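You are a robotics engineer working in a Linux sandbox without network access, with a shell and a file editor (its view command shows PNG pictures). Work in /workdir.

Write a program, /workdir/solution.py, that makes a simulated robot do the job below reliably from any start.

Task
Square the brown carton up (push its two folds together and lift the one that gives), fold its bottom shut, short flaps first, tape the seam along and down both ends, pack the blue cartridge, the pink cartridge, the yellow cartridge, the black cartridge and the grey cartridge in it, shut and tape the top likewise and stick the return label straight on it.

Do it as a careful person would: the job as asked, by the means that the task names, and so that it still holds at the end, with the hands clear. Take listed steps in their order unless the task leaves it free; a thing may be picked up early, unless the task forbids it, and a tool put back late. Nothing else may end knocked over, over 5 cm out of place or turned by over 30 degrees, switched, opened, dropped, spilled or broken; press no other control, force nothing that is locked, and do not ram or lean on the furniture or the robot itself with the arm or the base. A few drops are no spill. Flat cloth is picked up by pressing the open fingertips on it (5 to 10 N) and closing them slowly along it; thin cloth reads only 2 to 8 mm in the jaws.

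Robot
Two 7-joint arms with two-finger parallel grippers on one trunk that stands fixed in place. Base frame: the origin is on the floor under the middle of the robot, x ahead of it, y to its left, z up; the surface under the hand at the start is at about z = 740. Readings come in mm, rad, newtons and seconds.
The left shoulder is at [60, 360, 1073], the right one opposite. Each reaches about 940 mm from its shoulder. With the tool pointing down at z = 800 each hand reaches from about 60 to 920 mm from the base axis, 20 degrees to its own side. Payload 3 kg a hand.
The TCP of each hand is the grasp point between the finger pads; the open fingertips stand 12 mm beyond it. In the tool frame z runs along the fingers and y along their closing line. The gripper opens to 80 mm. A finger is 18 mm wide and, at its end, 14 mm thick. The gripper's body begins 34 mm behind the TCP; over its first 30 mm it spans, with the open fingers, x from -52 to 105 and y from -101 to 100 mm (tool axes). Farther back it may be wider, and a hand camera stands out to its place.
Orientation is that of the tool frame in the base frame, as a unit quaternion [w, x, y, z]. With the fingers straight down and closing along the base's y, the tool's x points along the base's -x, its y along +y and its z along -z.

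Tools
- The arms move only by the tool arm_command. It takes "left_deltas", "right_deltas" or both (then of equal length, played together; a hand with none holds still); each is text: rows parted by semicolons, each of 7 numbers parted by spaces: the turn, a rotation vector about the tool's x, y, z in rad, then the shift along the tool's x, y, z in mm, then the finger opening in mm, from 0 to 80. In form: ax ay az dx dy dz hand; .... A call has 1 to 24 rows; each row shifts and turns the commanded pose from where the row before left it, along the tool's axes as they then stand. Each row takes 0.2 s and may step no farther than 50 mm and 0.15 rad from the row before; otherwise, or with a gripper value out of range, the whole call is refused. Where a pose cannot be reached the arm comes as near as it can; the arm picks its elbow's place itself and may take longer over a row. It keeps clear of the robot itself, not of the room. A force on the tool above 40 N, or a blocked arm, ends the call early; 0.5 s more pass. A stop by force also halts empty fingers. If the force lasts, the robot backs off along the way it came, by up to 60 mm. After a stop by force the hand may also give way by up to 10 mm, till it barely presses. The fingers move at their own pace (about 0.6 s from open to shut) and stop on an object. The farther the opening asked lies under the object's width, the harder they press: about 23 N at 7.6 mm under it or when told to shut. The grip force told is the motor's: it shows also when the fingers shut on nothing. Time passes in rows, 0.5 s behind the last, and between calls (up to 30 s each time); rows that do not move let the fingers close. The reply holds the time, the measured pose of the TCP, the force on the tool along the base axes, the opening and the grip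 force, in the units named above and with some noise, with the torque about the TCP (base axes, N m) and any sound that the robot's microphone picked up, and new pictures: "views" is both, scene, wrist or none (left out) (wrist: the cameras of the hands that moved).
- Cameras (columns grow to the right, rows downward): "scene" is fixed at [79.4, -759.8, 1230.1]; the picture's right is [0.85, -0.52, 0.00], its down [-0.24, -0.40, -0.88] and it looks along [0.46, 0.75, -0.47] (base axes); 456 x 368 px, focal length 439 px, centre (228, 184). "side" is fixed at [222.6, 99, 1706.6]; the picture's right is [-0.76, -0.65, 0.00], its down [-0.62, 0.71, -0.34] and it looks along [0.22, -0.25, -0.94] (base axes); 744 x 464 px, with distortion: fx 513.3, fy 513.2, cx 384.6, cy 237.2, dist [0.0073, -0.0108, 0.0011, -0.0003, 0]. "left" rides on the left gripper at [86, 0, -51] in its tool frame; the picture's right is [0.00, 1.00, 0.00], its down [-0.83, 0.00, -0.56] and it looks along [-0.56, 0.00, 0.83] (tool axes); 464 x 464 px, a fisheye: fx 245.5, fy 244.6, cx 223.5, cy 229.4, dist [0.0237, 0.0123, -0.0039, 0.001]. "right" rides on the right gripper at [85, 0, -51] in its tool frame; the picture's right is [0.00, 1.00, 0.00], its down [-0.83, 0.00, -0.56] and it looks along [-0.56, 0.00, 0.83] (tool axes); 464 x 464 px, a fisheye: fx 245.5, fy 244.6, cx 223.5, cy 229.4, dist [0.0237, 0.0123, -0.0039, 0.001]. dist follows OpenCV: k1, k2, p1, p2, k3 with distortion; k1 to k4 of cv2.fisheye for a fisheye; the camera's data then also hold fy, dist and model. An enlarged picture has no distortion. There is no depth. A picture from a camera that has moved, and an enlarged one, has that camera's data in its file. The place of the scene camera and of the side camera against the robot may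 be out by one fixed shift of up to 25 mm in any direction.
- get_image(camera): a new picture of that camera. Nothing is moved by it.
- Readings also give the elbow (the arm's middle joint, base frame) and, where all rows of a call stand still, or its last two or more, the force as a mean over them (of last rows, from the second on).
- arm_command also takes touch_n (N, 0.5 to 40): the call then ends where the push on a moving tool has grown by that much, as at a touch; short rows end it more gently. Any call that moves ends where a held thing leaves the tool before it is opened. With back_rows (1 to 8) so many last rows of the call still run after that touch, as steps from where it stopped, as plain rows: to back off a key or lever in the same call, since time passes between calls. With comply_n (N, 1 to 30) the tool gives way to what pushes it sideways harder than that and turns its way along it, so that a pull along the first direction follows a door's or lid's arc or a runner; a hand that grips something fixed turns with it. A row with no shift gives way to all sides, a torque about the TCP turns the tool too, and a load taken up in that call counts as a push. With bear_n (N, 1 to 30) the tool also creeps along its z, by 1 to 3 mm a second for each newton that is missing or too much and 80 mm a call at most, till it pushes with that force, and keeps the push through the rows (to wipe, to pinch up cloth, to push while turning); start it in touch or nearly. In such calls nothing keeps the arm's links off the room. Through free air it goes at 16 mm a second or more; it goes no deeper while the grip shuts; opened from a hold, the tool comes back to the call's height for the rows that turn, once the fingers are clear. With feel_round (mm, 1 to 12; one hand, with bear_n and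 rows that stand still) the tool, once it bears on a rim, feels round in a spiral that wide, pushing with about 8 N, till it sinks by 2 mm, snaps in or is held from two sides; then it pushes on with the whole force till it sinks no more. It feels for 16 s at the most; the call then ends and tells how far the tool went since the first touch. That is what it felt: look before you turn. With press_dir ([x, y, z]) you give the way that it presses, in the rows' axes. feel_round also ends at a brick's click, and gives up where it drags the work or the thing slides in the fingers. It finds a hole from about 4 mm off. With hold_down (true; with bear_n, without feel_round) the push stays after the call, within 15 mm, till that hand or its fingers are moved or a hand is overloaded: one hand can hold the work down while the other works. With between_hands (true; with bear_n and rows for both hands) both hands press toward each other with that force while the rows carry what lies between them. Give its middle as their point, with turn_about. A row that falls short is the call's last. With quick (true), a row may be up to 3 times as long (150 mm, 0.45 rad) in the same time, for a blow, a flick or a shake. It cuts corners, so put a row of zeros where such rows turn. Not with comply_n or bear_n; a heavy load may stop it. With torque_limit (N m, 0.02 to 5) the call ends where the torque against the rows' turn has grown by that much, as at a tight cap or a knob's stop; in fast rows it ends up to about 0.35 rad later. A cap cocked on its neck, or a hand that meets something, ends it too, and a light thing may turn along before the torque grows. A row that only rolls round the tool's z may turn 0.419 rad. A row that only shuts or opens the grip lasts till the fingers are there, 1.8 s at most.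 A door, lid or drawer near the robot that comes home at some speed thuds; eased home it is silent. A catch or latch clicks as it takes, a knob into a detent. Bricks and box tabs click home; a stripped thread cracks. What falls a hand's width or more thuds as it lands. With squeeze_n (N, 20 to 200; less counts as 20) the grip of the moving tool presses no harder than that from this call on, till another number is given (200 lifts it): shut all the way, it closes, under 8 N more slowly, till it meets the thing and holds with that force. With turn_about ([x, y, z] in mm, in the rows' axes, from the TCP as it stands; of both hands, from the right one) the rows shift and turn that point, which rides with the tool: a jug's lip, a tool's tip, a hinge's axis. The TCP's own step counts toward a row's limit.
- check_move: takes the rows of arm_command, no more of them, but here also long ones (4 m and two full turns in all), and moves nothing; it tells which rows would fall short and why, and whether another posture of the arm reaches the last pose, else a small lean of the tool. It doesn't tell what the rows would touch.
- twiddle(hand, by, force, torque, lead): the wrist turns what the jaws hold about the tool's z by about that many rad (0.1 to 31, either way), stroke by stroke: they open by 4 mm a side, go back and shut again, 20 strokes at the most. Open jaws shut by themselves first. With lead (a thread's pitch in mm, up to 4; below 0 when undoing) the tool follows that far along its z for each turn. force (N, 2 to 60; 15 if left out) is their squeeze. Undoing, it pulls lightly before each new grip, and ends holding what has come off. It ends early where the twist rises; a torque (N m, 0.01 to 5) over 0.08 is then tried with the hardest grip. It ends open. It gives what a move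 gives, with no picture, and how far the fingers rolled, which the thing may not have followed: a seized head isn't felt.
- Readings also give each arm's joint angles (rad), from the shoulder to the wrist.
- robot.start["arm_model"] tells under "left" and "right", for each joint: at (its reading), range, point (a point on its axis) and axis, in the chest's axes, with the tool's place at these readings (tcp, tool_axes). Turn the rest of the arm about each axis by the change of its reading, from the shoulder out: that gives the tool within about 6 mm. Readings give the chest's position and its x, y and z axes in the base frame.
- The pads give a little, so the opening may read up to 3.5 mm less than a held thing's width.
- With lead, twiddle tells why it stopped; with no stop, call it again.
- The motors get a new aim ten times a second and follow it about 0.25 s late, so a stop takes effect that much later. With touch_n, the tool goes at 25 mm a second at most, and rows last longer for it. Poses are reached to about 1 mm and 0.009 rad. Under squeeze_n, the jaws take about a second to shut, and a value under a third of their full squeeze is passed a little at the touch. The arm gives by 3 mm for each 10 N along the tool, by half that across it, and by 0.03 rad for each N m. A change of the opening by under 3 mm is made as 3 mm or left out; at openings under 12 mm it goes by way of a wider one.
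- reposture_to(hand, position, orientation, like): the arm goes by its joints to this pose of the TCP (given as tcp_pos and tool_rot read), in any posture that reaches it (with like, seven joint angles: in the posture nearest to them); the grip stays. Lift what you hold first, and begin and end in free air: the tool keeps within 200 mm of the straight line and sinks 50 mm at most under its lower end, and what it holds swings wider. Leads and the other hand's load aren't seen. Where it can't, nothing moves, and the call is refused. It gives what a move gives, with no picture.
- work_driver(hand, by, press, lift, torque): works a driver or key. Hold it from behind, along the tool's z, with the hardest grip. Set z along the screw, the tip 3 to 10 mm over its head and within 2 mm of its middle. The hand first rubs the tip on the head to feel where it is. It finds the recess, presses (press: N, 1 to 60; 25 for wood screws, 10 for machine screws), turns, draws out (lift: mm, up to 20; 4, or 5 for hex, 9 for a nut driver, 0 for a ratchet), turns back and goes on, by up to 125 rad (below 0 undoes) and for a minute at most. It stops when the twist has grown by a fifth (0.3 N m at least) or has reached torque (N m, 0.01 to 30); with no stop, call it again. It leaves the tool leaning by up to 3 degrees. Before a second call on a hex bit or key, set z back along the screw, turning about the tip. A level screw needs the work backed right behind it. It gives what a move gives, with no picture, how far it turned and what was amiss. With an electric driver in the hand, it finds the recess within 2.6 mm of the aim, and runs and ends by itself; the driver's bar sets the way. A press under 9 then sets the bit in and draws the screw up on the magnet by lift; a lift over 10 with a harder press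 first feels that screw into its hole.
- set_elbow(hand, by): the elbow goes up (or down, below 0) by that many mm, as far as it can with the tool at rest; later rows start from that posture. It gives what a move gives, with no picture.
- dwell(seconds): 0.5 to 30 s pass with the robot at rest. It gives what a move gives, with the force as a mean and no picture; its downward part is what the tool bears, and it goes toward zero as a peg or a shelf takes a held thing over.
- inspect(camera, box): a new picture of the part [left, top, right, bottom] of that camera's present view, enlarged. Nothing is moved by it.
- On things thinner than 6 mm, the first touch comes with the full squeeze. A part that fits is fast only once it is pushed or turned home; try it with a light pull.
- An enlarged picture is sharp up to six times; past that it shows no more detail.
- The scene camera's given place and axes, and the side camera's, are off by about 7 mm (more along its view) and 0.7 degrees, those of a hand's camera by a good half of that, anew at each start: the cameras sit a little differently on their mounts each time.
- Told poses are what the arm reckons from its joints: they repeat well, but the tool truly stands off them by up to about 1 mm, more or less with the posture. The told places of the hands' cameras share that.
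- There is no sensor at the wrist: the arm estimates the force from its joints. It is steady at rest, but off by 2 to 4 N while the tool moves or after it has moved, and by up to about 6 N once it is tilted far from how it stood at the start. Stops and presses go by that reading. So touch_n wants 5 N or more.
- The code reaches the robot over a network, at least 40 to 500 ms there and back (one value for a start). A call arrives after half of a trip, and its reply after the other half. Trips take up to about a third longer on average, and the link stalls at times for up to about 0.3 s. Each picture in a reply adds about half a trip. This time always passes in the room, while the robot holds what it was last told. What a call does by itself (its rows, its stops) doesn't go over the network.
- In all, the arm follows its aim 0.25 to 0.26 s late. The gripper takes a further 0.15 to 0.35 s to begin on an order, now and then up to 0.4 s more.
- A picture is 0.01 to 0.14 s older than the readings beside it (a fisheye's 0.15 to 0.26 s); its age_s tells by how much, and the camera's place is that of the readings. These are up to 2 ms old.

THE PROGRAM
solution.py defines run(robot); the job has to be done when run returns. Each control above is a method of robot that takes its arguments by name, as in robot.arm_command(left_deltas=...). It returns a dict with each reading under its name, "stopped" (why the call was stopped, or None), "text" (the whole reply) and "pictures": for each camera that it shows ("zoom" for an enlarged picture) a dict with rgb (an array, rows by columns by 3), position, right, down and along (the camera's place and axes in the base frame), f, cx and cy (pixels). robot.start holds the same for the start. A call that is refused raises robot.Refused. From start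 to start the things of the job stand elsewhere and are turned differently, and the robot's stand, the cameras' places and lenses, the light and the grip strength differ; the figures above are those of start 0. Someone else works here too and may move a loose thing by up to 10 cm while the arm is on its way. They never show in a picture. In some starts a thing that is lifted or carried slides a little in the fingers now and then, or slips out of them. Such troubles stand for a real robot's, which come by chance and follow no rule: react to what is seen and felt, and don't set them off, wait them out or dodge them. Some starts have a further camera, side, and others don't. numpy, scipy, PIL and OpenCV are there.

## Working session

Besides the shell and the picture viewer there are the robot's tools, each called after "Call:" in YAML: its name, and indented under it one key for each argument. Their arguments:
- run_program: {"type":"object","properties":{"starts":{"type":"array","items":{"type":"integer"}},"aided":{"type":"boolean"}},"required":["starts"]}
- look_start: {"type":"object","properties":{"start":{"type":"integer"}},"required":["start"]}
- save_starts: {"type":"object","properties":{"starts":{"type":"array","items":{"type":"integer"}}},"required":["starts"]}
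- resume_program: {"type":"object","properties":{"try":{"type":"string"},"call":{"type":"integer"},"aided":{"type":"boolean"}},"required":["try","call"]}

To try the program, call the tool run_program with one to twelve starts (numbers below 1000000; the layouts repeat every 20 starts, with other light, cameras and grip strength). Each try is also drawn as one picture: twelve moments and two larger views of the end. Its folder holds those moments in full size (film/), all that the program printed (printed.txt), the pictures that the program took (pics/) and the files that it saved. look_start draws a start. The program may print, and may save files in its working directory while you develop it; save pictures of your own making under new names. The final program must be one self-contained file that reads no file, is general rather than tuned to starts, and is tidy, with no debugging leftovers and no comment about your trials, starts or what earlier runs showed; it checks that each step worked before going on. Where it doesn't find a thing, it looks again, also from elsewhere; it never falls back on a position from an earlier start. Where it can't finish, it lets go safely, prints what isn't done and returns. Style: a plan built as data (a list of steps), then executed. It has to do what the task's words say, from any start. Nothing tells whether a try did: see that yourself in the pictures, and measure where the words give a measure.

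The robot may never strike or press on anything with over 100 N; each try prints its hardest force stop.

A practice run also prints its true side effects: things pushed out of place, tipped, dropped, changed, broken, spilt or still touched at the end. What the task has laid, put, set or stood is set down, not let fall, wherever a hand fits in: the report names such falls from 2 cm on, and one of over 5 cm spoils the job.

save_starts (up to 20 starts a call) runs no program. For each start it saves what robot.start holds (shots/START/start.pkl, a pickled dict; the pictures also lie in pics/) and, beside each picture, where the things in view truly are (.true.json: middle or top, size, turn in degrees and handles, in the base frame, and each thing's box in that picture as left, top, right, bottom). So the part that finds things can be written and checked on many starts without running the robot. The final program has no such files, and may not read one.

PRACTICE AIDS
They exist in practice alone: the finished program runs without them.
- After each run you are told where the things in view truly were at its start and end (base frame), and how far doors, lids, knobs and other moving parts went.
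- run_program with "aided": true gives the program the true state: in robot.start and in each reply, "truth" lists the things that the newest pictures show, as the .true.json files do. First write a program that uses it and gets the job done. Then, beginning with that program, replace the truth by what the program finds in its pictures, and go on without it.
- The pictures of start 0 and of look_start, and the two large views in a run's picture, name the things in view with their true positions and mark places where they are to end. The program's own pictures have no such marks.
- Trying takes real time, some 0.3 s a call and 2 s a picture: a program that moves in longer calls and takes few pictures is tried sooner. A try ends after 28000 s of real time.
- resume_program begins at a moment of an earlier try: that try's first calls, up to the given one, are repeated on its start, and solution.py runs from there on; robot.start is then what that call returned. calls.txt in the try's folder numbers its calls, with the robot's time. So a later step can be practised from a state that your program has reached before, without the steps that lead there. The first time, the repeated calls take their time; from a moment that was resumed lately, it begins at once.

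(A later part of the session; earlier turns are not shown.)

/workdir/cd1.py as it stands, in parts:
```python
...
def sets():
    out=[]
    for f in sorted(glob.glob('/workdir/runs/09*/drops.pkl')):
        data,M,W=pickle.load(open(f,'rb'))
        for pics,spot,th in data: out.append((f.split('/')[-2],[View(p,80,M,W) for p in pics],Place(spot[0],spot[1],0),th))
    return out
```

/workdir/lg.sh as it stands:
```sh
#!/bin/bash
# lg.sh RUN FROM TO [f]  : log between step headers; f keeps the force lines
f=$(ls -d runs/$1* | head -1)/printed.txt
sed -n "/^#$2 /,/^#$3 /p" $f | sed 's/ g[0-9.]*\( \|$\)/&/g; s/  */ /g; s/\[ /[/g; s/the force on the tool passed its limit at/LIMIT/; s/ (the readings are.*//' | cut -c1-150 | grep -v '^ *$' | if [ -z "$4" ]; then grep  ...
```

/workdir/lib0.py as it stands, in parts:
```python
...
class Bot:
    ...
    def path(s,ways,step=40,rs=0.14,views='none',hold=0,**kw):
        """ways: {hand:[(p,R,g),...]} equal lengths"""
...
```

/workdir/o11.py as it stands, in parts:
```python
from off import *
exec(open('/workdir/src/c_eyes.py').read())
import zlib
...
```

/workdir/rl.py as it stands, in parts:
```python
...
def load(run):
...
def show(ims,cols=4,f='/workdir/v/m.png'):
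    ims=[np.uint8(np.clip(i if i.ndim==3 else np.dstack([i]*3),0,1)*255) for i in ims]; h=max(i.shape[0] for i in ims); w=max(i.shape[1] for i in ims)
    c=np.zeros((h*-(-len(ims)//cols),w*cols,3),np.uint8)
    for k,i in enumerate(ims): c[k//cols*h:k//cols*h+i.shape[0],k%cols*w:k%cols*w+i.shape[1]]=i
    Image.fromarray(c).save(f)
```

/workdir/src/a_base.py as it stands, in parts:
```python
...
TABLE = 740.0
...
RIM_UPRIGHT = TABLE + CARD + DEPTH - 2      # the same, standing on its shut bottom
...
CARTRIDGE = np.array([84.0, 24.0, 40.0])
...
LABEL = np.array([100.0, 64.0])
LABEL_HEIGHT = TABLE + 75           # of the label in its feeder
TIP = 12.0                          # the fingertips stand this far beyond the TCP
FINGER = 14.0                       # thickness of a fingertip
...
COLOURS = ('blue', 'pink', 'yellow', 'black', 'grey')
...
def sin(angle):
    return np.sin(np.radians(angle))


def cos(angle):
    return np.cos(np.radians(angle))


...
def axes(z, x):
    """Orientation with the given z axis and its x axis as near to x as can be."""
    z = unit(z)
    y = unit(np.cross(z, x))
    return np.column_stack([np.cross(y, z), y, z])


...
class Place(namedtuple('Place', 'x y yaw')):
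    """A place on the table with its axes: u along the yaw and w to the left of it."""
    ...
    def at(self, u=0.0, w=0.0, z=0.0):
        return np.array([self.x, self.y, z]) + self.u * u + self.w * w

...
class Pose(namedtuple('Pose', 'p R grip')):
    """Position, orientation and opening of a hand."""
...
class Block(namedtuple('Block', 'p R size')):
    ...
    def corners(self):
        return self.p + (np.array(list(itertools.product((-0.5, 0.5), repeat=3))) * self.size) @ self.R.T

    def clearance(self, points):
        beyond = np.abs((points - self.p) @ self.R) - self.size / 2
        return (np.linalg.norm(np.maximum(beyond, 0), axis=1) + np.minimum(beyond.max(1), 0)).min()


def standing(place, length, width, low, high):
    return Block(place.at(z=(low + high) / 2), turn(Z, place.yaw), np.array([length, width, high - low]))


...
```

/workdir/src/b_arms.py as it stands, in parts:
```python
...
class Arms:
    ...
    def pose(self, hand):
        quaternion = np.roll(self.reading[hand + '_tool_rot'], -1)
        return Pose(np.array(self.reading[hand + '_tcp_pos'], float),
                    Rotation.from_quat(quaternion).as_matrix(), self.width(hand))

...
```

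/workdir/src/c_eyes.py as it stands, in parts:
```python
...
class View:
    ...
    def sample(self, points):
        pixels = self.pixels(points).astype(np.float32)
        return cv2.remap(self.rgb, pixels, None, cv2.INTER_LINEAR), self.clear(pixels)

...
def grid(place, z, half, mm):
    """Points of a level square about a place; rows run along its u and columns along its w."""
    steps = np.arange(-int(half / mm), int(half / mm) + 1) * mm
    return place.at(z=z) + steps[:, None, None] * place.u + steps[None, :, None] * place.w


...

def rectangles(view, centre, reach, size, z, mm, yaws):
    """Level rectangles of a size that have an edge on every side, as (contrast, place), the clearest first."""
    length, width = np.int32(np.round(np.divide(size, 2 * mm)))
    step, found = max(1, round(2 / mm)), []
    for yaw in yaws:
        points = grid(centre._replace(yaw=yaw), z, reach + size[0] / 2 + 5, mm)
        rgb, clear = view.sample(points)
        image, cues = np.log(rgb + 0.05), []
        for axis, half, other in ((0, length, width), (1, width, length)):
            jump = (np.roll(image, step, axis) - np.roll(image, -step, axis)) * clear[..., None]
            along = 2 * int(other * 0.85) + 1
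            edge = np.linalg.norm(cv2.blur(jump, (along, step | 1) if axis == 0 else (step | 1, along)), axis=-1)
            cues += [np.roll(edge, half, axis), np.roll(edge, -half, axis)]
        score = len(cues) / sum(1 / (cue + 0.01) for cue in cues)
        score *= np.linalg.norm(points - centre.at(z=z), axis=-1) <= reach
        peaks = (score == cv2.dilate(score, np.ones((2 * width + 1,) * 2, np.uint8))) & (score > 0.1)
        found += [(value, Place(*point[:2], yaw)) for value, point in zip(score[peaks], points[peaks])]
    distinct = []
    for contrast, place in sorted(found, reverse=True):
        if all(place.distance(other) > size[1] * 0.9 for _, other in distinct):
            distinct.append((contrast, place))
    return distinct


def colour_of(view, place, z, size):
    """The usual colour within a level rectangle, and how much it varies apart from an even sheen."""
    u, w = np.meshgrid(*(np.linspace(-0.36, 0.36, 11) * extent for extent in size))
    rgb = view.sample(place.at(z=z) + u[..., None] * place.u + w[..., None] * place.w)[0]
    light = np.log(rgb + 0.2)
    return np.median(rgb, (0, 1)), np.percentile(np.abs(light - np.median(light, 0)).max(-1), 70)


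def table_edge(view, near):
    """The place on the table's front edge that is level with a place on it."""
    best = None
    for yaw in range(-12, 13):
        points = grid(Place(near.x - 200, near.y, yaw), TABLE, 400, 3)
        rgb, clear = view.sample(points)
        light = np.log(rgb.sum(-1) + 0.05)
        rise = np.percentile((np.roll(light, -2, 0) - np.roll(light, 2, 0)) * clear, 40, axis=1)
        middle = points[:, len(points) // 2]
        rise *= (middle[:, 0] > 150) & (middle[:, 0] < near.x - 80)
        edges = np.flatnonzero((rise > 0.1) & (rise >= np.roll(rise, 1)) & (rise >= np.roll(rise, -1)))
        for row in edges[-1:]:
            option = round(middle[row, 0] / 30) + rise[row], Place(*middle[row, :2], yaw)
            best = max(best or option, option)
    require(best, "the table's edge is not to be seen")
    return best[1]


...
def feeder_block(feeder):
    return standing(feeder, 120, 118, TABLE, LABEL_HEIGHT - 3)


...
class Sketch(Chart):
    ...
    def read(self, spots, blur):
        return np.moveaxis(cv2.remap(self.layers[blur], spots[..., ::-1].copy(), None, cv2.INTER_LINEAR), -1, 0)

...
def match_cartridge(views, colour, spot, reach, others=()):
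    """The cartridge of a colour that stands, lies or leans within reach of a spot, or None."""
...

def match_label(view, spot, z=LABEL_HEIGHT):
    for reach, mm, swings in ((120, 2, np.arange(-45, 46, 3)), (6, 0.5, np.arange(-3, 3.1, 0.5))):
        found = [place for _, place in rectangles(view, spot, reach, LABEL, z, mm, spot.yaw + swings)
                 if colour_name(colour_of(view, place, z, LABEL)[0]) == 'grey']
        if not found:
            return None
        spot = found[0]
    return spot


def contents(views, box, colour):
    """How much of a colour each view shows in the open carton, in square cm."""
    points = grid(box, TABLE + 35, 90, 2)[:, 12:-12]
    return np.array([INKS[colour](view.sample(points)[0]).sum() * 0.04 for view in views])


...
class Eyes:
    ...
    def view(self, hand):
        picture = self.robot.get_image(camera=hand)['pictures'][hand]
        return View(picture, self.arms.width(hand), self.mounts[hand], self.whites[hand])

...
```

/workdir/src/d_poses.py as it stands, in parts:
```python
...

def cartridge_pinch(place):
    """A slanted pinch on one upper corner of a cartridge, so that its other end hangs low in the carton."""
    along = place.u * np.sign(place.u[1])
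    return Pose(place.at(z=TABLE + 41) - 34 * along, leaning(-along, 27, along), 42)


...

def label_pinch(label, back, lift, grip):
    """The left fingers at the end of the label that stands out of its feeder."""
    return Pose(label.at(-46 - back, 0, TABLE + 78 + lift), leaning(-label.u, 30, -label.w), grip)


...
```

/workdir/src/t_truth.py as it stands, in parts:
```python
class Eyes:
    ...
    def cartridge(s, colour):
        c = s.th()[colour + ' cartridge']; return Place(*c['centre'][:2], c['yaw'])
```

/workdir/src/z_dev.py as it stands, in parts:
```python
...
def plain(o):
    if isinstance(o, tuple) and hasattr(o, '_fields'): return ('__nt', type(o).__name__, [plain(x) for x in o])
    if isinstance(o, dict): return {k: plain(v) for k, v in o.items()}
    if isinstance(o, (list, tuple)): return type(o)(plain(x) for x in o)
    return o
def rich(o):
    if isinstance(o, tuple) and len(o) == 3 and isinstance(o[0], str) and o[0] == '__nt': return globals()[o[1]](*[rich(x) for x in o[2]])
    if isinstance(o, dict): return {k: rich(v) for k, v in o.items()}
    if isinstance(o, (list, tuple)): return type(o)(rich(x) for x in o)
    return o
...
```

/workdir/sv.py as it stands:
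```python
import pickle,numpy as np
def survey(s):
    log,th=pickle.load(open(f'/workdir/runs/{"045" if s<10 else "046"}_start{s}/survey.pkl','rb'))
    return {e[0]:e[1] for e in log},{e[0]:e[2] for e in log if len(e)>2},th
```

```bash
cd /workdir && cat cd1.py cd3.py; ls runs | tail -12; cat off.py | head -60; cat o2.py | head -30
```

```text
exec(open('/workdir/rl.py').read())
def sets():
    out=[]
    for f in sorted(glob.glob('/workdir/runs/09*/drops.pkl')):
        data,M,W=pickle.load(open(f,'rb'))
        for pics,spot,th in data: out.append((f.split('/')[-2],[View(p,80,M,W) for p in pics],Place(spot[0],spot[1],0),th))
    return out
exec(open('/workdir/cd1.py').read())
import time,sys
from sv import survey
M=pickle.load(open('/workdir/mounts.pkl','rb'))
def sur(s):
    P,poses,th=survey(s); W=white_of(View(P['v2']['left'])); V=[View(P[v]['left'],80,M[s]['left'],W) for v in('v0','v1','v3','v2')]
    t0=time.time()
    shape=lambda p:[standing(p,84,24,TABLE+4,TABLE+44).corners()]
    row=Place(*np.median([rough_place(V[-1:],INKS[c],shape,Place(550,50,0),TABLE+40,320,range(-180,0,15)) for c in COLOURS[:3]],0))
    found={}
    for c in COLOURS:
        f=match_cartridge([V[1],V[3]] if len(sys.argv)>2 else V,c,row._replace(yaw=0),200,found.values())
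        if f: found[c]=f
    return s,[('%.0f'%np.linalg.norm(found[c].p-th[c+' cartridge']['centre']) if c in found else '-') for c in COLOURS],round(time.time()-t0)
def one(i):
    n,V,spot,th=S[i]; found={}; out=[]
    for c in COLOURS:
        t=th[c+' cartridge']; T=np.array(t['centre'])
        if np.hypot(*(T[:2]-spot.at()[:2]))>70: continue
        f=match_cartridge(V,c,spot,130,found.values())
        if f: found[c]=f
        e=np.linalg.norm(f.p-T) if f else 999; tilt=f and np.degrees(np.arccos(abs(f.R[2,2])))
        out.append((i,c,round(e,1),t['tilt'],f and round(tilt)))
    return out
import multiprocessing as mp
if sys.argv[1]=='s':
    with mp.Pool(2) as P: print(P.map(sur,range(0,20,2),1))
else:
    S=sets()
    with mp.Pool(2) as P: res=sum(P.map(one,range(len(S)),1),[])
    print(np.percentile([r[2] for r in res],[50,90,100]),[r for r in res if r[2]>4.7 or abs(r[3]-r[4])>6])
087_start28
088_start28
089_start22
089_start24
089_start26
089_start28
090_start22
090_start28
090_start29
090_start33
090_start41
090_start54
import sys,pickle,numpy as np
src=''.join(open('/workdir/src/%s.py'%n).read() for n in('a_base','b_arms','d_poses'))
exec(src)
from lib0 import ARM
np.set_printoptions(precision=2,suppress=True,linewidth=200)
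K={h:Kinematics(ARM[h],np.array([0,0,1073.])) for h in HANDS}
def spheres(h,q,cap=False):
    p,R,pts,ax=K[h].forward(np.array([q],float)); p,R,pts,ax=p[0],R[0],pts[0],ax[0]
    fore=pts[4]-ax[4]*np.sign(ax[4]@(pts[4]-pts[3]))*384
    chain=[(pts[0]-Z*300,75),(pts[0],75),(pts[2],68),(pts[3],72),(fore,68),((fore+pts[4])/2,62),(pts[4],62),(pts[6],52),(p-100*R[:,2],45)]
    out=[]
    for (a,r),(b,r2) in zip(chain,chain[1:]):
        for t in np.linspace(0,1,max(2,int(np.linalg.norm(b-a)/40))): out.append([*(a+(b-a)*t),r+(r2-r)*t])
    if cap:
        for x,y in((22,0),(-22,0),(0,22),(0,-22)): out.append([*(p+R@[x,y,-270]),26])
        out.append([*(p+R@[0,0,-248]),45])
    for y in(-75,-37,0,37,75): out.append([*(p+R@[0,y,-65]),28])
    out.append([*(p+R@[85,0,-62]),20])
    return np.array(out)
def gap(ql,qr):
    a,b=spheres('left',ql),spheres('right',qr)
    d=np.linalg.norm(a[:,None,:3]-b[None,:,:3],axis=2)-a[:,None,3]-b[None,:,3]
    return d.min()
def own(h,q):
    a=spheres(h,q); c=a[:9]; w=a[-12:]
    return (np.linalg.norm(c[:,None,:3]-w[None,:,:3],axis=2)-c[:,None,3]-w[None,:,3]).min()
def track(h,path):
    q,c=K[h].posture(path); qs=[]; q=q[None]
    for p in path: q,_=K[h].solve(p,q,16); qs.append(q[0])
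    return qs,c
def pair(paths):
    t={h:track(h,paths[h]) for h in paths}; n=max(len(t[h][0]) for h in t)
    g=min(gap(t['left'][0][min(i,len(t['left'][0])-1)],t['right'][0][min(i,len(t['right'][0])-1)]) for i in range(n)) if len(t)>1 else 999
    return [round(float(t[h][1]),1) for h in t],int(g),int(min(own(h,q) for h in t for q in t[h][0]))
if __name__=='__main__':
    print(gap([1.253, 0.972, -0.017, 0.963, -0.602, 1.557, -0.995],[0.204, 0.778, -0.086, 1.182, 1.344, 2.178, 1.515]))
    from sv import survey
    for s in range(20):
        th=survey(s)[2]; g=th.get('green tape gun'); t=th.get('cartridge tray'); lf=th.get('carton leaflet')
        cs=[th[c+' cartridge'] for c in('blue','pink','yellow','black','grey')]
        yl=min(c['centre'][1] for c in cs)-58
        if g:
            P=Place(*g['centre'][:2],g['yaw']).shifted(-84.7,-17); yr=max(P.at(120,25)[1]+52,P.at(-61,10)[1],P.at(223,-32)[1]+12)
        else: yr=np.nan
        print(s,'tray',int(yl),'gun',round(yr),'mid',round((yl+yr)/2),'gap',round(yl-yr)) if g else print(s,'tray',yl)
from off import *
from sv import survey
def handpts():
    P=[]
    for x in(-20,20):
        for y in np.linspace(-101,101,11):
            for z in(-34,-60,-100): P.append((x,y,z))
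    for y in(-16,16):
        for z in(-44,-55,-66,-78): P+= [(-52,y,z),(-40,y,z)]
    for y in(-13,13): P+=[(105,y,-66),(90,y,-47),(71,y,-60)]
    for a in range(0,360,30):
        for z in(-100,-130,-170,-200): P.append((45*cos(a),45*sin(a),z))
    return np.array(P,float)
HP=handpts()
def boxdist(P,place,half,top):
    d=P-place.at(); q=np.c_[abs(d@place.u)-half[0],abs(d@place.w)-half[1],P[:,2]-top]
    return (np.linalg.norm(np.maximum(q,0),axis=1)+np.minimum(q.max(1),0)).min()
def pinch(place,toward,pitch=25):
    along = place.u * np.sign(place.u @ toward)
    return Pose(place.at(z=786) - 34 * along, leaning(-along, pitch, along), 42)
if __name__=='__main__':
  for s in range(20):
    th=survey(s)[2]; f=th.get('label feeder'); l=th['return label']; g=th.get('green tape gun')
    F=Place(*f['centre'][:2],f['yaw']); L=Place(*l['centre'][:2],l['yaw'])
    cs=[th[c+' cartridge'] for c in('blue','pink','yellow','black','grey')]
    out=[]
    for c in cs:
        p=pinch(Place(*c['centre'][:2],c['yaw']),-Y); P=HP@p.R.T+p.p
        out.append(int(min(boxdist(P,F,(60,59),815),boxdist(P,L,(32,50),816))))
    print(s,out,[c['centre'][:2] for c in cs][::4],[c['yaw'] for c in cs],f['centre'][:2],f['yaw'],np.round([(L.at()-F.at())@F.u,(L.at()-F.at())@F.w]))
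```

```bash
cd /workdir && ./lg.sh 085_start28 24 26 f | head -60; echo; ./lg.sh 085_start26 24 26 f | head -50; ./lg.sh 085_start26 13 15 f
```

```text
#24 stick_label @565 t1228
 571 label (409 146 -4) err 1.0 0.2 0.5
 575 label (408 147 -4) err 0.5 0.7 0.5
 580 l [365 149 837] F[-3 2 21] g4.6 
 584 l [404 -262 950] F[-1 3 5] g0.2 
 585 l [411 -242 870] F[-2 3 10] g0.2 
 586 l [411 -242 870] F[-2 3 10] g0.2 
 589 r [384 -314 860] F[-2 1 13] g30.5 
 590 l [412 -241 870] F[0 2 4] g8.4 
 591 l [426 -206 896] F[0 4 2] g8.4 
 592 l [454 -131 1055] F[-1 3 4] g8.4 
 594 r [389 -299 861] F[1 1 2] g10.2 stopped in row 13 (right hand): LIMIT 40 N
FAILED 594 [('stick_label', 1453), ('move', 280)]
Could not stick the label on: stopped in row 13 (right hand): LIMIT 40 N
 595 l [454 -132 1055] F[-1 3 4] g22.4 
#24 stick_label @599 t1310
 604 carton 0.51 (436 -304 -111) s91 L90 100 S90 90 err -0.9 1.2 0.0 | wall 89 90 90 90 91
 608 label (373 211 -50) err -451.0 -197.5 60.5
 612 label (403 244 -62) err -493.0 -181.7 48.5
 616 label (377 263 -34) err -501.4 -212.6 77.5
 620 label (354 256 -36) err -486.0 -231.9 75.5
 624 label (372 249 -70) err -486.5 -212.8 41.5
 628 label (391 265 -36) err -508.4 -200.0 74.5
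 632 label (375 252 -54) err -489.8 -210.1 56.5
 636 label (364 262 -36) err -495.0 -224.6 74.5
FAILED 636 [('stick_label', 1436), ('find', 890)]
the label does not stay in its place
END t1360 [(16, 'stopped in row 5 (right hand): the held thing left'), (16, 'the fingers met something on their way down'), (24, 'stopped in row 13 (r

#24 stick_label @602 t1265
 608 label (559 212 -24) err 1.6 -0.6 0.0
 613 l [520 229 837] F[-5 2 14] g4.9 
 619 l [456 -230 868] F[-1 -2 4] g0.3 
 622 r [431 -303 860] F[-2 1 14] g30.2 
 627 r [428 -309 860] F[0 0 3] g9.6 stopped in row 4 (right hand): LIMIT 40 N
FAILED 627 [('stick_label', 1453), ('move', 280)]
Could not stick the label on: stopped in row 4 (right hand): LIMIT 40 N
#24 stick_label @632 t1329
 637 carton 0.54 (482 -289 -109) s93 L97 94 S90 90 err -0.4 1.0 -0.1 | wall 88 90 90 90 90
 641 label (475 153 1) err -409.6 -107.9 -70.0
 645 label (519 138 -30) err -408.6 -61.9 79.5
 649 label (462 135 8) err -387.5 -114.4 -63.0
 653 label (447 111 7) err -360.0 -120.7 -64.0
 657 label (443 106 6) err -353.9 -122.8 -64.5
 671 r [431 -301 860] F[-4 2 12] g30.7 
 676 r [429 -307 860] F[0 0 2] g10.4 stopped in row 4 (right hand): LIMIT 40 N
FAILED 676 [('stick_label', 1453), ('move', 280)]
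Could not stick the label on: stopped in row 4 (right hand): LIMIT 40 N
#24 stick_label @681 t1422
 686 carton 0.55 (481 -290 -109) s92 L97 89 S90 90 err 0.1 0.6 -0.0 | wall 88 90 90 90 90
 690 label (476 154 1) err -411.0 -106.9 -70.0
 694 label (516 135 -32) err -406.3 -62.2 77.0
 698 label (463 134 8) err -388.0 -112.3 -63.5
 702 label (491 132 49) err -395.1 -85.3 -22.0
 706 label (464 94 5) err -350.2 -98.8 -66.0
 710 label (449 104 4) err -354.3 -115.4 -66.5
 714 label (445 107 4) err -356.6 -120.2 -67.0
 728 r [431 -302 860] F[-4 2 14] g29.6 
 733 r [428 -308 860] F[-1 0 2] g9.4 stopped in row 4 (right hand): LIMIT 40 N
FAILED 733 [('stick_label', 1453), ('move', 280)]
stopped in row 4 (right hand): LIMIT 40 N
END t1514 [(9, 'stopped in row 6 (right hand): the held thing left'), (24, 'stopped in row 4 (right hand): the force on the to'), (24, 'stopped in row
#13 pack @347 t732
 351 blue (449 24 -93) err 0.5 0.7 0.0
 366 contents 28
#14 pack @366 t771
 refused 367 reposture_to left [521. -154. 1199.] it found no way there; nothing moved
 372 carton 0.60 (484 -293 -111) s92 L-85 -77 S-0 2 err 0.9 0.0 0.1 | wall 88 -84 -83 0 -0
 376 pink (503 20 -98) err 0.1 -0.9 0.5
 391 contents 39
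#15 pack @391 t819
```

```bash
cd /workdir && cat > lb1.py <<'EOF'
exec(open('/workdir/rl.py').read())
ims=[]
for run in ('085_start28','085_start26','085_start22','085_start24'):
    L=load(run)
    for name,V,args,r,t in L:
        if name=='match_label' and r:
            v=V[0]; spot=args[0]; z=815
            f=rectangles(v,spot,120,LABEL,z,2,spot.yaw+np.arange(-45,46,3))
            rgb=v.sample(grid(r,z,70,0.7))[0]; ins=v.sample(grid(r,z,46,1)[:,18:-18])[0].mean(-1)
            print(run,np.round(r),[round(float(c),2) for c,_ in f[:3]],colour_of(v,r,z,LABEL),np.percentile(ins,[5,15,50,85]))
            if len(ims)<12: ims.append(rgb*0.8)
show(ims,6)
# contents
for run in ('085_start28','085_start26','085_start22','085_start24'):
    L=load(run)
    for name,V,args,r,t in L:
        if name=='match_carton' and r[1].rim==RIM_UPRIGHT and r[1].near<-60 and r[1].left<30:
            b=r[1].place
            print(run,V[0].picture.get('n'),*[contents(V,b,c).round().astype(int) for c in COLOURS], [(c[:2],round((np.array(t[c+' cartridge']['centre'])-b.at())@b.u),round((np.array(t[c+' cartridge']['centre'])-b.at())@b.w)) for c in COLOURS if c+' cartridge' in t and np.linalg.norm((np.array(t[c+' cartridge']['centre'])-b.at())[:2])<100])
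EOF
python3 lb1.py; ./lg.sh 085_start28 16 17 f | head -30
```

```text
085_start28 [409. 146.  -4.] [1.18, 0.26, 0.23] (array([0.98, 0.99, 0.98], dtype=float32), np.float32(0.055477142)) [0.67 0.79 1.   1.11]
085_start28 [408. 147.  -4.] [1.48, 0.23, 0.19] (array([0.96, 0.96, 0.96], dtype=float32), np.float32(0.054036878)) [0.63 0.78 0.98 1.09]
085_start28 [373. 211. -50.] [0.3, 0.23, 0.17] (array([0.6 , 0.59, 0.59], dtype=float32), np.float32(0.10154022)) [0.09 0.11 0.61 0.78]
085_start28 [403. 244. -62.] [0.23, 0.2, 0.16] (array([0.64, 0.63, 0.63], dtype=float32), np.float32(0.118069716)) [0.06 0.07 0.64 0.74]
085_start28 [377. 263. -34.] [0.33, 0.15, 0.13] (array([0.86, 0.86, 0.86], dtype=float32), np.float32(0.089634284)) [0.07 0.3  0.85 0.91]
085_start28 [354. 256. -36.] [0.26, 0.19, 0.12] (array([0.82, 0.82, 0.83], dtype=float32), np.float32(0.052559644)) [0.08 0.43 0.81 0.87]
085_start28 [372. 249. -70.] [0.23, 0.21, 0.17] (array([0.81, 0.82, 0.82], dtype=float32), np.float32(0.08562167)) [0.08 0.1  0.82 0.93]
085_start28 [391. 265. -36.] [0.32, 0.16, 0.13] (array([0.82, 0.82, 0.83], dtype=float32), np.float32(0.18600881)) [0.05 0.08 0.81 0.88]
085_start28 [375. 252. -54.] [0.26, 0.16, 0.13] (array([0.84, 0.84, 0.84], dtype=float32), np.float32(0.087768376)) [0.07 0.09 0.82 0.9 ]
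085_start28 [364. 262. -36.] [0.27, 0.15, 0.13] (array([0.84, 0.84, 0.84], dtype=float32), np.float32(0.05541162)) [0.07 0.29 0.83 0.88]
085_start26 [559. 212. -24.] [1.56, 0.47, 0.27] (array([1.16, 1.17, 1.16], dtype=float32), np.float32(0.08083749)) [0.64 0.83 1.17 1.26]
085_start26 [475. 153.   1.] [0.26, 0.26, 0.24] (array([1.01, 1.01, 1.  ], dtype=float32), np.float32(0.062441282)) [0.36 0.73 1.   1.07]
085_start26 [519. 138. -30.] [0.27, 0.2, 0.19] (array([0.71, 0.72, 0.72], dtype=float32), np.float32(0.99296135)) [0.11 0.14 0.73 0.96]
085_start26 [462. 135.   8.] [0.24, 0.22, 0.17] (array([0.76, 0.76, 0.76], dtype=float32), np.float32(0.051882416)) [0.36 0.58 0.76 0.81]
085_start26 [447. 111.   7.] [0.22, 0.21, 0.16] (array([0.86, 0.86, 0.86], dtype=float32), np.float32(0.05080322)) [0.49 0.63 0.86 0.91]
085_start26 [443. 106.   6.] [0.19, 0.18, 0.15] (array([0.84, 0.84, 0.83], dtype=float32), np.float32(0.044459917)) [0.48 0.61 0.82 0.89]
085_start26 [476. 154.   1.] [0.24, 0.23, 0.22] (array([0.98, 0.98, 0.98], dtype=float32), np.float32(0.05347815)) [0.41 0.74 0.98 1.04]
085_start26 [516. 135. -32.] [0.25, 0.21, 0.17] (array([0.75, 0.75, 0.75], dtype=float32), np.float32(0.9846914)) [0.11 0.14 0.75 0.95]
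085_start26 [463. 134.   8.] [0.27, 0.24, 0.16] (array([0.7, 0.7, 0.7], dtype=float32), np.float32(0.061153665)) [0.32 0.53 0.7  0.75]
085_start26 [491. 132.  49.] [0.21, 0.18, 0.16] (array([0.8, 0.8, 0.8], dtype=float32), np.float32(0.06834513)) [0.11 0.13 0.76 0.89]
085_start26 [464.  94.   5.] [0.23, 0.19, 0.14] (array([0.81, 0.81, 0.81], dtype=float32), np.float32(0.063444674)) [0.4  0.59 0.81 0.86]
085_start26 [449. 104.   4.] [0.27, 0.17, 0.15] (array([0.9, 0.9, 0.9], dtype=float32), np.float32(0.057731487)) [0.46 0.66 0.9  0.96]
085_start26 [445. 107.   4.] [0.22, 0.17, 0.16] (array([0.87, 0.87, 0.87], dtype=float32), np.float32(0.043743536)) [0.49 0.67 0.86 0.92]
085_start28 None [0 0] [0 0] [9 5] [0 0] [0 0] []
085_start28 None [21 19] [0 0] [14 11] [3 3] [6 4] [('bl', 8, 30)]
085_start28 None [16 15] [23 21] [8 5] [1 1] [2 1] [('bl', 5, 56), ('pi', 5, 31)]
085_start28 None [16 15] [23 21] [48 43] [1 1] [1 1] [('bl', 5, 56), ('pi', 5, 31), ('ye', 6, -31)]
085_start28 None [17 15] [23 21] [48 45] [1 1] [2 2] [('bl', 5, 56), ('pi', 5, 31), ('ye', 7, -31)]
085_start28 None [16 15] [23 21] [47 43] [1 1] [2 1] [('bl', 5, 55), ('pi', 5, 31), ('ye', 6, -31)]
085_start28 None [17 15] [23 21] [36 35] [10 11] [4 2] [('bl', 5, 56), ('pi', 5, 31), ('ye', 6, -57), ('bl', 10, -31)]
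085_start28 None [16 15] [25 23] [35 33] [15 18] [28 22] [('bl', 5, 56), ('pi', 5, 31), ('ye', 6, -57), ('bl', 10, -31), ('gr', 7, -1)]
085_start26 None [0 0] [0 0] [4 1] [0 0] [0 0] []
085_start26 None [23 19] [0 0] [5 2] [3 3] [3 5] [('bl', 8, 31)]
085_start26 None [17 15] [24 23] [3 1] [1 1] [1 2] [('bl', 4, 56), ('pi', 6, 32)]
085_start26 None [17 16] [24 22] [36 33] [1 1] [1 2] [('bl', 4, 56), ('pi', 6, 32), ('ye', 9, -30)]
085_start26 None [17 16] [25 22] [28 26] [12 13] [5 2] [('bl', 4, 56), ('pi', 6, 32), ('ye', 7, -57), ('bl', 5, -33)]
085_start26 None [17 15] [27 26] [30 28] [19 22] [26 22] [('bl', 4, 56), ('pi', 6, 32), ('ye', 7, -57), ('bl', 5, -33), ('gr', 6, 0)]
085_start22 None [0 0] [0 0] [11 11] [0 0] [0 0] []
085_start22 None [20 19] [0 0] [18 20] [4 3] [5 5] [('bl', -4, 31)]
085_start22 None [16 16] [22 21] [12 12] [1 1] [1 1] [('bl', -6, 57), ('pi', -5, 33)]
085_start22 None [16 16] [22 21] [44 51] [1 1] [1 2] [('bl', -6, 57), ('pi', -5, 33), ('ye', -6, -31)]
085_start22 None [16 15] [22 21] [43 51] [1 1] [1 2] [('bl', -6, 57), ('pi', -5, 33), ('ye', -5, -31)]
085_start22 None [16 16] [22 21] [44 50] [1 1] [1 2] [('bl', -6, 57), ('pi', -5, 33), ('ye', -5, -31)]
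085_start22 None [16 16] [22 21] [44 50] [1 1] [1 2] [('bl', -7, 57), ('pi', -5, 33), ('ye', -6, -31)]
085_start24 None [0 0] [0 0] [28 30] [0 0] [0 0] []
085_start24 None [21 20] [0 0] [33 40] [3 3] [3 4] [('bl', -7, 30)]
085_start24 None [18 18] [22 22] [24 27] [1 1] [1 1] [('bl', -6, 53), ('pi', -6, 30)]
085_start24 None [18 19] [22 22] [23 26] [1 1] [1 1] [('bl', -6, 53), ('pi', -6, 30)]
085_start24 None [18 19] [22 22] [24 26] [1 1] [1 1] [('bl', -6, 53), ('pi', -6, 30)]
085_start24 None [18 20] [22 22] [22 25] [1 1] [1 1] [('bl', -6, 53), ('pi', -6, 30)]
#16 pack @348 t743
 refused 349 reposture_to left [476. -164. 1199.] it found no way there; nothing moved
 354 carton 0.59 (439 -303 -111) s91 L-86 -87 S1 2 err -0.4 1.0 -0.1 | wall 89 -83 -83 0 -0
 358 black (610 -3 -86) err 1.2 2.2 0.5
 362 r [613 -38 830] F[0 0 1] g0.0 stopped in row 5 (right hand): the held thing left the tool; the commanded pose is now the measured one
FAILED 362 [('pack', 1422), ('shift', 299)]
Could not pack the black cartridge: stopped in row 5 (right hand): the held thing left the tool; the commanded pose is now the measured one
#16 pack @365 t778
 370 carton 0.59 (439 -303 -111) s91 L-86 -86 S2 2 err -0.5 0.9 -0.2 | wall 89 -83 -83 0 -0
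 374 black (614 -6 -86) err 1.5 2.3 0.5
FAILED 376 [('pack', 1419), ('require', 48)]
Could not pack the black cartridge: the fingers met something on their way down
#16 pack @378 t808
 383 carton 0.59 (439 -303 -111) s91 L-86 -86 S1 2 err -0.3 1.2 -0.1 | wall 89 -83 -83 0 -0
 387 black (614 -7 -87) err 2.3 2.2 -1.0
 393 r [443 -297 1070] F[2 4 2] g23.4 
 402 contents 56
#17 pack @402 t857
```

```bash
cd /workdir && python3 - <<'EOF'
import re
def sub(f,a,b,cnt=1):
    s=open(f).read(); assert a in s,(f,a[:60]); open(f,'w').write(s.replace(a,b,cnt))
def between(f,a,b,new):
    s=open(f).read(); i=s.index(a); j=s.index(b,i); open(f,'w').write(s[:i]+new+s[j:])
c='src/c_eyes.py'
between(c,'def colour_of(','def table_edge','')
between(c,'def match_label(','def contents','''def match_label(view, spot, z=LABEL_HEIGHT):
    for reach, mm, swings in ((120, 2, np.arange(-45, 46, 3)), (6, 0.5, np.arange(-3, 3.1, 0.5))):
        contrast, spot = rectangle(view, spot, reach, LABEL, z, mm, spot.yaw + swings)
    return spot if contrast > 0.6 else None


''')
between(c,'def rectangles(','def table_edge','''def rectangle(view, centre, reach, size, z, mm, yaws):
    """The level rectangle of a size that has the clearest edge on every side, as (contrast, place)."""
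    length, width = np.int32(np.round(np.divide(size, 2 * mm)))
    step, found = max(1, round(2 / mm)), []
    for yaw in yaws:
        points = grid(centre._replace(yaw=yaw), z, reach + size[0] / 2 + 5, mm)
        rgb, clear = view.sample(points)
        image, cues = np.log(rgb + 0.05), []
        for axis, half, other in ((0, length, width), (1, width, length)):
            jump = (np.roll(image, step, axis) - np.roll(image, -step, axis)) * clear[..., None]
            along = 2 * int(other * 0.85) + 1
            edge = np.linalg.norm(cv2.blur(jump, (along, step | 1) if axis == 0 else (step | 1, along)), axis=-1)
            cues += [np.roll(edge, half, axis), np.roll(edge, -half, axis)]
        score = len(cues) / sum(1 / (cue + 0.01) for cue in cues)
        score *= np.linalg.norm(points - centre.at(z=z), axis=-1) <= reach
        found.append((score.max(), Place(*points.reshape(-1, 3)[score.argmax(), :2], yaw)))
    return max(found)


''')
d='src/d_poses.py'
between(d,'def cartridge_pinch(','def label_pinch','''def hand_outline(pose):
    """Points on the outside of a hand: fingertips, fingers, body, drive, camera and wrist."""
    finger = pose.grip / 2 + np.array([0, 0.5, 1]) * FINGER
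    parts = (((-9, 0, 9), finger, (TIP, 0)), ((-9, 9), finger[2:] + 10, (-22,)), ((-20, 20), range(1, 102, 20), (-34,)),
             ((-52,), (16,), (-44, -78)), ((90, 105), (13,), (-47, -66)), ((-45, 45), (0, 30), (-100, -150, -200)))
    points = np.array([point for part in parts for point in itertools.product(*part)])
    return pose.p + np.r_[points, points * [1, -1, 1]] @ pose.R.T


def cartridge_pinches(cartridge):
    """Slanted pinches on the corners of a cartridge, so that its other end hangs low; each with its drawbacks."""
    for (closing, other), s, t, slant in itertools.product(((1, 2), (2, 1)), (-1, 1), (-1, 1), (27, 36, 45, 54)):
        along, down = cartridge.R[:, 0] * s, cartridge.R[:, other] * t
        R = axes(down * cos(slant) + along * sin(slant), along)
        corner = cartridge.p - (along * CARTRIDGE[0] + down * CARTRIDGE[other]) / 2
        if -R[2, 2] > cos(50):
            for room in (18, 13, 8):
                pinch = Pose(corner + R @ (15 * sin(45 - slant) + 1, 0, 6), R, CARTRIDGE[closing] + room)
                yield pinch, slant / 18 + 4 * closing - room / 5 - along[1] / 2


def in_carton(box, facing, u, w, height, grip=0):
    """A hand in the open carton, its camera toward one end."""
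    return Pose(box.at(facing * u, w, height), axes(-Z, facing * box.u), grip)


''')
EOF
cat > pk1.py <<'EOF'
exec(open('/workdir/cd1.py').read())
import multiprocessing as mp,time
S=sets()
def one(i):
    n,V,spot,th=S[i]; found={}
    for c in COLOURS:
        T=np.array(th[c+' cartridge']['centre'])
        if np.hypot(*(T[:2]-spot.at()[:2]))>130: continue
        f=match_cartridge(V,c,Place(*T[:2],0),40,found.values())
        if f: found[c]=f
    return plain(found)
if not os.path.exists('v/found.pkl'):
    with mp.Pool(2) as P: pickle.dump(P.map(one,range(len(S)),1),open('v/found.pkl','wb'))
F=rich(pickle.load(open('v/found.pkl','rb')))
for i,found in enumerate(F):
    n,V,spot,th=S[i]; out=[]
    for c,b in found.items():
        t=th[c+' cartridge']
        if np.hypot(*(b.p-spot.at())[:2])>70: continue
        obst=[o for k,o in found.items() if k!=c]+[standing(Place(500,0,0),2000,2000,0,TABLE)]
        if 'label feeder' in th: obst.append(feeder_block(Place(*th['label feeder']['centre'][:2],th['label feeder']['yaw'])))
        o=[(min(min(x.clearance(hand_outline(p)) for x in obst),4)*2-dr,p) for p,dr in cartridge_pinches(b)]
        m,p=max(o,key=lambda x:x[0]); cl=min(x.clearance(hand_outline(p)) for x in obst)
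        out.append('%s t%d cl%.0f g%d tilt%.0f dz%.1f'%(c[:3],t['tilt'],cl,p.grip,np.degrees(np.arccos(-p.R[2,2])),b.p[2]-t['centre'][2]))
    print(i,' | '.join(out))
EOF
time python3 pk1.py
```

```text
0 yel t0 cl10 g42 tilt27 dz-2.1 | bla t0 cl6 g42 tilt27 dz-2.2 | gre t0 cl6 g42 tilt27 dz-1.7
1 bla t0 cl3 g42 tilt27 dz-0.6 | gre t0 cl-8 g42 tilt27 dz-1.4
2 pin t0 cl-5 g32 tilt45 dz-0.4 | yel t0 cl-7 g42 tilt27 dz-1.8 | bla t0 cl3 g42 tilt27 dz-1.8
3 blu t0 cl11 g42 tilt27 dz-0.9 | pin t0 cl-4 g32 tilt27 dz-1.0
4 yel t0 cl9 g42 tilt27 dz-0.2 | bla t0 cl6 g42 tilt27 dz-1.1 | gre t0 cl6 g42 tilt27 dz-1.3
5 bla t0 cl10 g42 tilt27 dz-0.5 | gre t7 cl21 g42 tilt33 dz0.2
6 yel t0 cl10 g42 tilt27 dz-0.5 | bla t0 cl11 g42 tilt27 dz-2.3
7 gre t90 cl-4 g58 tilt45 dz-1.2
8 yel t0 cl7 g42 tilt27 dz-1.4 | bla t90 cl25 g58 tilt13 dz-1.7 | gre t90 cl8 g58 tilt27 dz-1.5
9 blu t9 cl33 g42 tilt21 dz-1.8 | pin t0 cl5 g42 tilt27 dz-0.8
10 yel t0 cl10 g42 tilt27 dz0.1 | bla t0 cl6 g42 tilt27 dz-2.6 | gre t0 cl6 g42 tilt27 dz-2.1
11 bla t0 cl5 g37 tilt27 dz-0.5 | gre t8 cl4 g42 tilt32 dz-0.5
12 yel t0 cl-1 g32 tilt27 dz-0.9 | bla t0 cl3 g42 tilt26 dz0.4 | gre t8 cl13 g42 tilt29 dz-2.8
13 gre t85 cl13 g58 tilt24 dz-1.9
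14 blu t0 cl7 g42 tilt27 dz-0.8 | pin t0 cl7 g42 tilt27 dz-1.0
15 yel t0 cl10 g42 tilt27 dz0.3 | bla t0 cl5 g42 tilt27 dz-1.2 | gre t0 cl5 g42 tilt27 dz-0.3
16 bla t0 cl0 g32 tilt27 dz-1.7 | gre t0 cl0 g32 tilt27 dz1.0
17 pin t0 cl6 g42 tilt27 dz-0.3 | yel t0 cl5 g32 tilt27 dz-0.6 | bla t0 cl1 g32 tilt27 dz-1.7
18 blu t92 cl4 g58 tilt48 dz-1.0 | pin t0 cl-10 g42 tilt27 dz-1.8
19 yel t0 cl10 g42 tilt27 dz0.1 | bla t0 cl5 g42 tilt27 dz-1.6 | gre t0 cl5 g42 tilt27 dz-0.1
20 bla t0 cl2 g42 tilt35 dz-0.1 | gre t90 cl-9 g48 tilt28 dz-0.4
21 yel t0 cl7 g42 tilt26 dz-0.8 | bla t10 cl-3 g42 tilt22 dz-2.7 | gre t90 cl9 g58 tilt27 dz-1.2
22 gre t90 cl4 g58 tilt36 dz0.1
23 pin t0 cl5 g42 tilt27 dz0.4 | yel t9 cl-1 g42 tilt20 dz-0.3 | bla t10 cl5 g37 tilt36 dz-1.9
24 blu t8 cl20 g42 tilt29 dz-2.4 | pin t0 cl5 g42 tilt27 dz-0.7
25 gre t90 cl9 g58 tilt27 dz-0.9
26 yel t9 cl-1 g42 tilt22 dz-1.3 | bla t0 cl4 g42 tilt45 dz-0.8
27 yel t0 cl10 g42 tilt27 dz-1.7 | bla t0 cl6 g42 tilt27 dz-2.6 | gre t0 cl6 g42 tilt27 dz-2.6
28 bla t0 cl-7 g32 tilt27 dz1.1 | gre t0 cl-8 g32 tilt27 dz0.0
29 pin t0 cl6 g42 tilt27 dz-0.9 | yel t0 cl-4 g32 tilt27 dz-1.4 | bla t0 cl-5 g32 tilt32 dz0.6
30 blu t0 cl12 g42 tilt27 dz0.1 | pin t0 cl11 g42 tilt27 dz-0.7
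real	1m3.889s
user	2m2.567s
sys	0m2.307s
```

```bash
cd /workdir && cat > pk2.py <<'EOF'
exec(open('/workdir/cd1.py').read())
S=sets(); F=rich(pickle.load(open('v/found.pkl','rb')))
ims=[]
for i in (1,2,3,7,12,16,18,20,21,26,28,29):
    n,V,spot,th=S[i]; v=V[1]
    im=np.ascontiguousarray(v.sample(grid(spot,775,110,0.8))[0]*0.8)
    for c,b in F[i].items():
        P=b.corners(); 
        q=np.int32(((P[:,:2]-spot.at()[:2])/0.8+137)[:,::-1]); cv2.polylines(im,[cv2.convexHull(q)],True,(0,1,0),1)
    if 'label feeder' in th:
        P=feeder_block(Place(*th['label feeder']['centre'][:2],th['label feeder']['yaw'])).corners(); q=np.int32(((P[:,:2]-spot.at()[:2])/0.8+137)[:,::-1]); cv2.polylines(im,[cv2.convexHull(q)],True,(1,0,0),1)
    cv2.putText(im,str(i),(5,20),0,0.6,(1,0,0),2); ims.append(im)
show(ims,4)
EOF
python3 pk2.py
```

```text
(no output)
```

View /workdir/v/m.png

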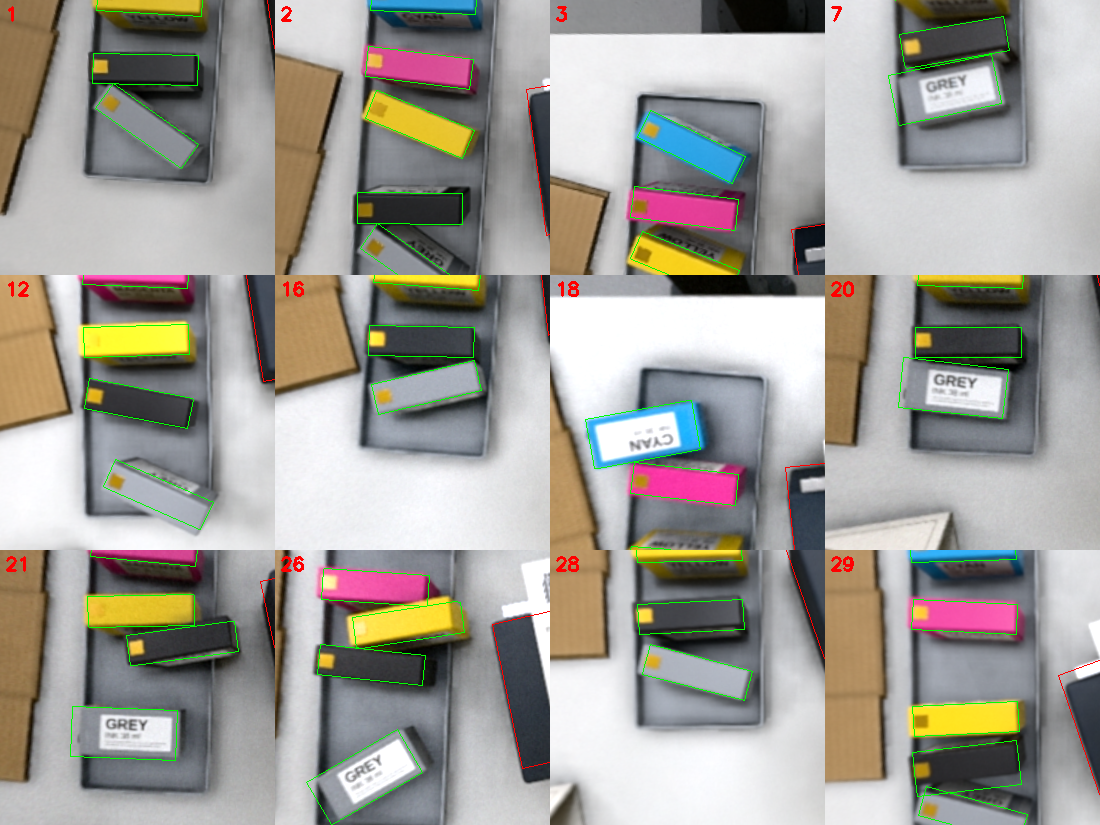

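```bash
cd /workdir && cat > pk3.py <<'EOF'
exec(open('/workdir/cd1.py').read())
S=sets(); F=rich(pickle.load(open('v/found.pkl','rb')))
for i,c in ((1,'grey'),(2,'yellow'),(28,'grey')):
    n,V,spot,th=S[i]; found=F[i]; b=found[c]
    obst={k:o for k,o in found.items() if k!=c}; obst['t']=standing(Place(500,0,0),2000,2000,0,TABLE)
    if 'label feeder' in th: obst['f']=feeder_block(Place(*th['label feeder']['centre'][:2],th['label feeder']['yaw']))
    print(b.p,obst.get('f'))
    for p,dr in cartridge_pinches(b):
        if p.grip in(42,58): print(i,p.p,p.R[:,2],p.grip,{k:round(x.clearance(hand_outline(p))) for k,x in obst.items()})
EOF
python3 pk3.py
```

```text
[607.45  22.25 762.63] Block(p=array([517., 181., 776.]), R=array([[ 0.14,  0.99,  0.  ],
       [-0.99,  0.14,  0.  ],
       [ 0.  ,  0.  ,  1.  ]]), size=array([120., 118.,  72.]))
1 [627.22  50.11 780.01] [-0.26 -0.37 -0.89] 42.0 {'yellow': 61, 'black': 16, 't': 25, 'f': -8}
1 [628.09  51.35 779.92] [-0.34 -0.48 -0.81] 42.0 {'yellow': 67, 'black': 17, 't': 25, 'f': -12}
1 [628.84  52.4  779.28] [-0.41 -0.57 -0.71] 42.0 {'yellow': 72, 'black': 17, 't': 24, 'f': -13}
1 [587.58  -5.76 779.67] [ 0.26  0.37 -0.89] 42.0 {'yellow': 19, 'black': -12, 't': 25, 'f': 64}
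1 [586.71  -7.   779.56] [ 0.34  0.48 -0.81] 42.0 {'yellow': 14, 'black': -12, 't': 25, 'f': 70}
1 [585.97  -8.04 778.91] [ 0.41  0.58 -0.7 ] 42.0 {'yellow': 7, 'black': -11, 't': 24, 'f': 75}
[494.75  28.32 762.2 ] Block(p=array([517., 181., 776.]), R=array([[ 0.14,  0.99,  0.  ],
       [-0.99,  0.14,  0.  ],
       [ 0.  ,  0.  ,  1.  ]]), size=array([120., 118.,  72.]))
2 [507.66  60.03 779.46] [-0.17 -0.42 -0.89] 42.0 {'blue': 44, 'pink': 4, 'black': 7, 'grey': 20, 't': 25, 'f': -7}
2 [508.23  61.43 779.36] [-0.22 -0.54 -0.81] 42.0 {'blue': 48, 'pink': 4, 'black': 7, 'grey': 14, 't': 24, 'f': -10}
2 [508.72  62.62 778.72] [-0.26 -0.65 -0.71] 42.0 {'blue': 52, 'pink': 4, 'black': 7, 'grey': 8, 't': 24, 'f': -15}
2 [481.68  -3.37 779.37] [ 0.18  0.42 -0.89] 42.0 {'blue': 18, 'pink': -11, 'black': 31, 'grey': 46, 't': 24, 'f': 75}
2 [481.11  -4.76 779.26] [ 0.23  0.54 -0.81] 42.0 {'blue': 13, 'pink': -11, 'black': 31, 'grey': 51, 't': 24, 'f': 92}
2 [480.62  -5.95 778.61] [ 0.27  0.65 -0.71] 42.0 {'blue': 6, 'pink': -11, 'black': 31, 'grey': 55, 't': 24, 'f': 93}
[674.58  45.38 764.01] Block(p=array([601., 189., 776.]), R=array([[ 0.33,  0.95,  0.  ],
       [-0.95,  0.33,  0.  ],
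       [ 0.  ,  0.  ,  1.  ]]), size=array([120., 118.,  72.]))
28 [683.23  78.56 781.16] [-0.12 -0.44 -0.89] 42.0 {'yellow': 42, 'black': 6, 't': 26, 'f': -10}
28 [683.61  80.02 781.06] [-0.15 -0.57 -0.81] 42.0 {'yellow': 46, 'black': 6, 't': 26, 'f': -15}
28 [683.93  81.27 780.41] [-0.18 -0.69 -0.71] 42.0 {'yellow': 50, 'black': 6, 't': 26, 'f': -19}
28 [665.98  12.26 781.29] [ 0.11  0.44 -0.89] 42.0 {'yellow': 19, 'black': -11, 't': 26, 'f': 74}
28 [665.59  10.8  781.19] [ 0.15  0.57 -0.81] 42.0 {'yellow': 14, 'black': -11, 't': 26, 'f': 81}
28 [665.27   9.55 780.55] [ 0.18  0.68 -0.71] 42.0 {'yellow': 8, 'black': -11, 't': 26, 'f': 88}
```

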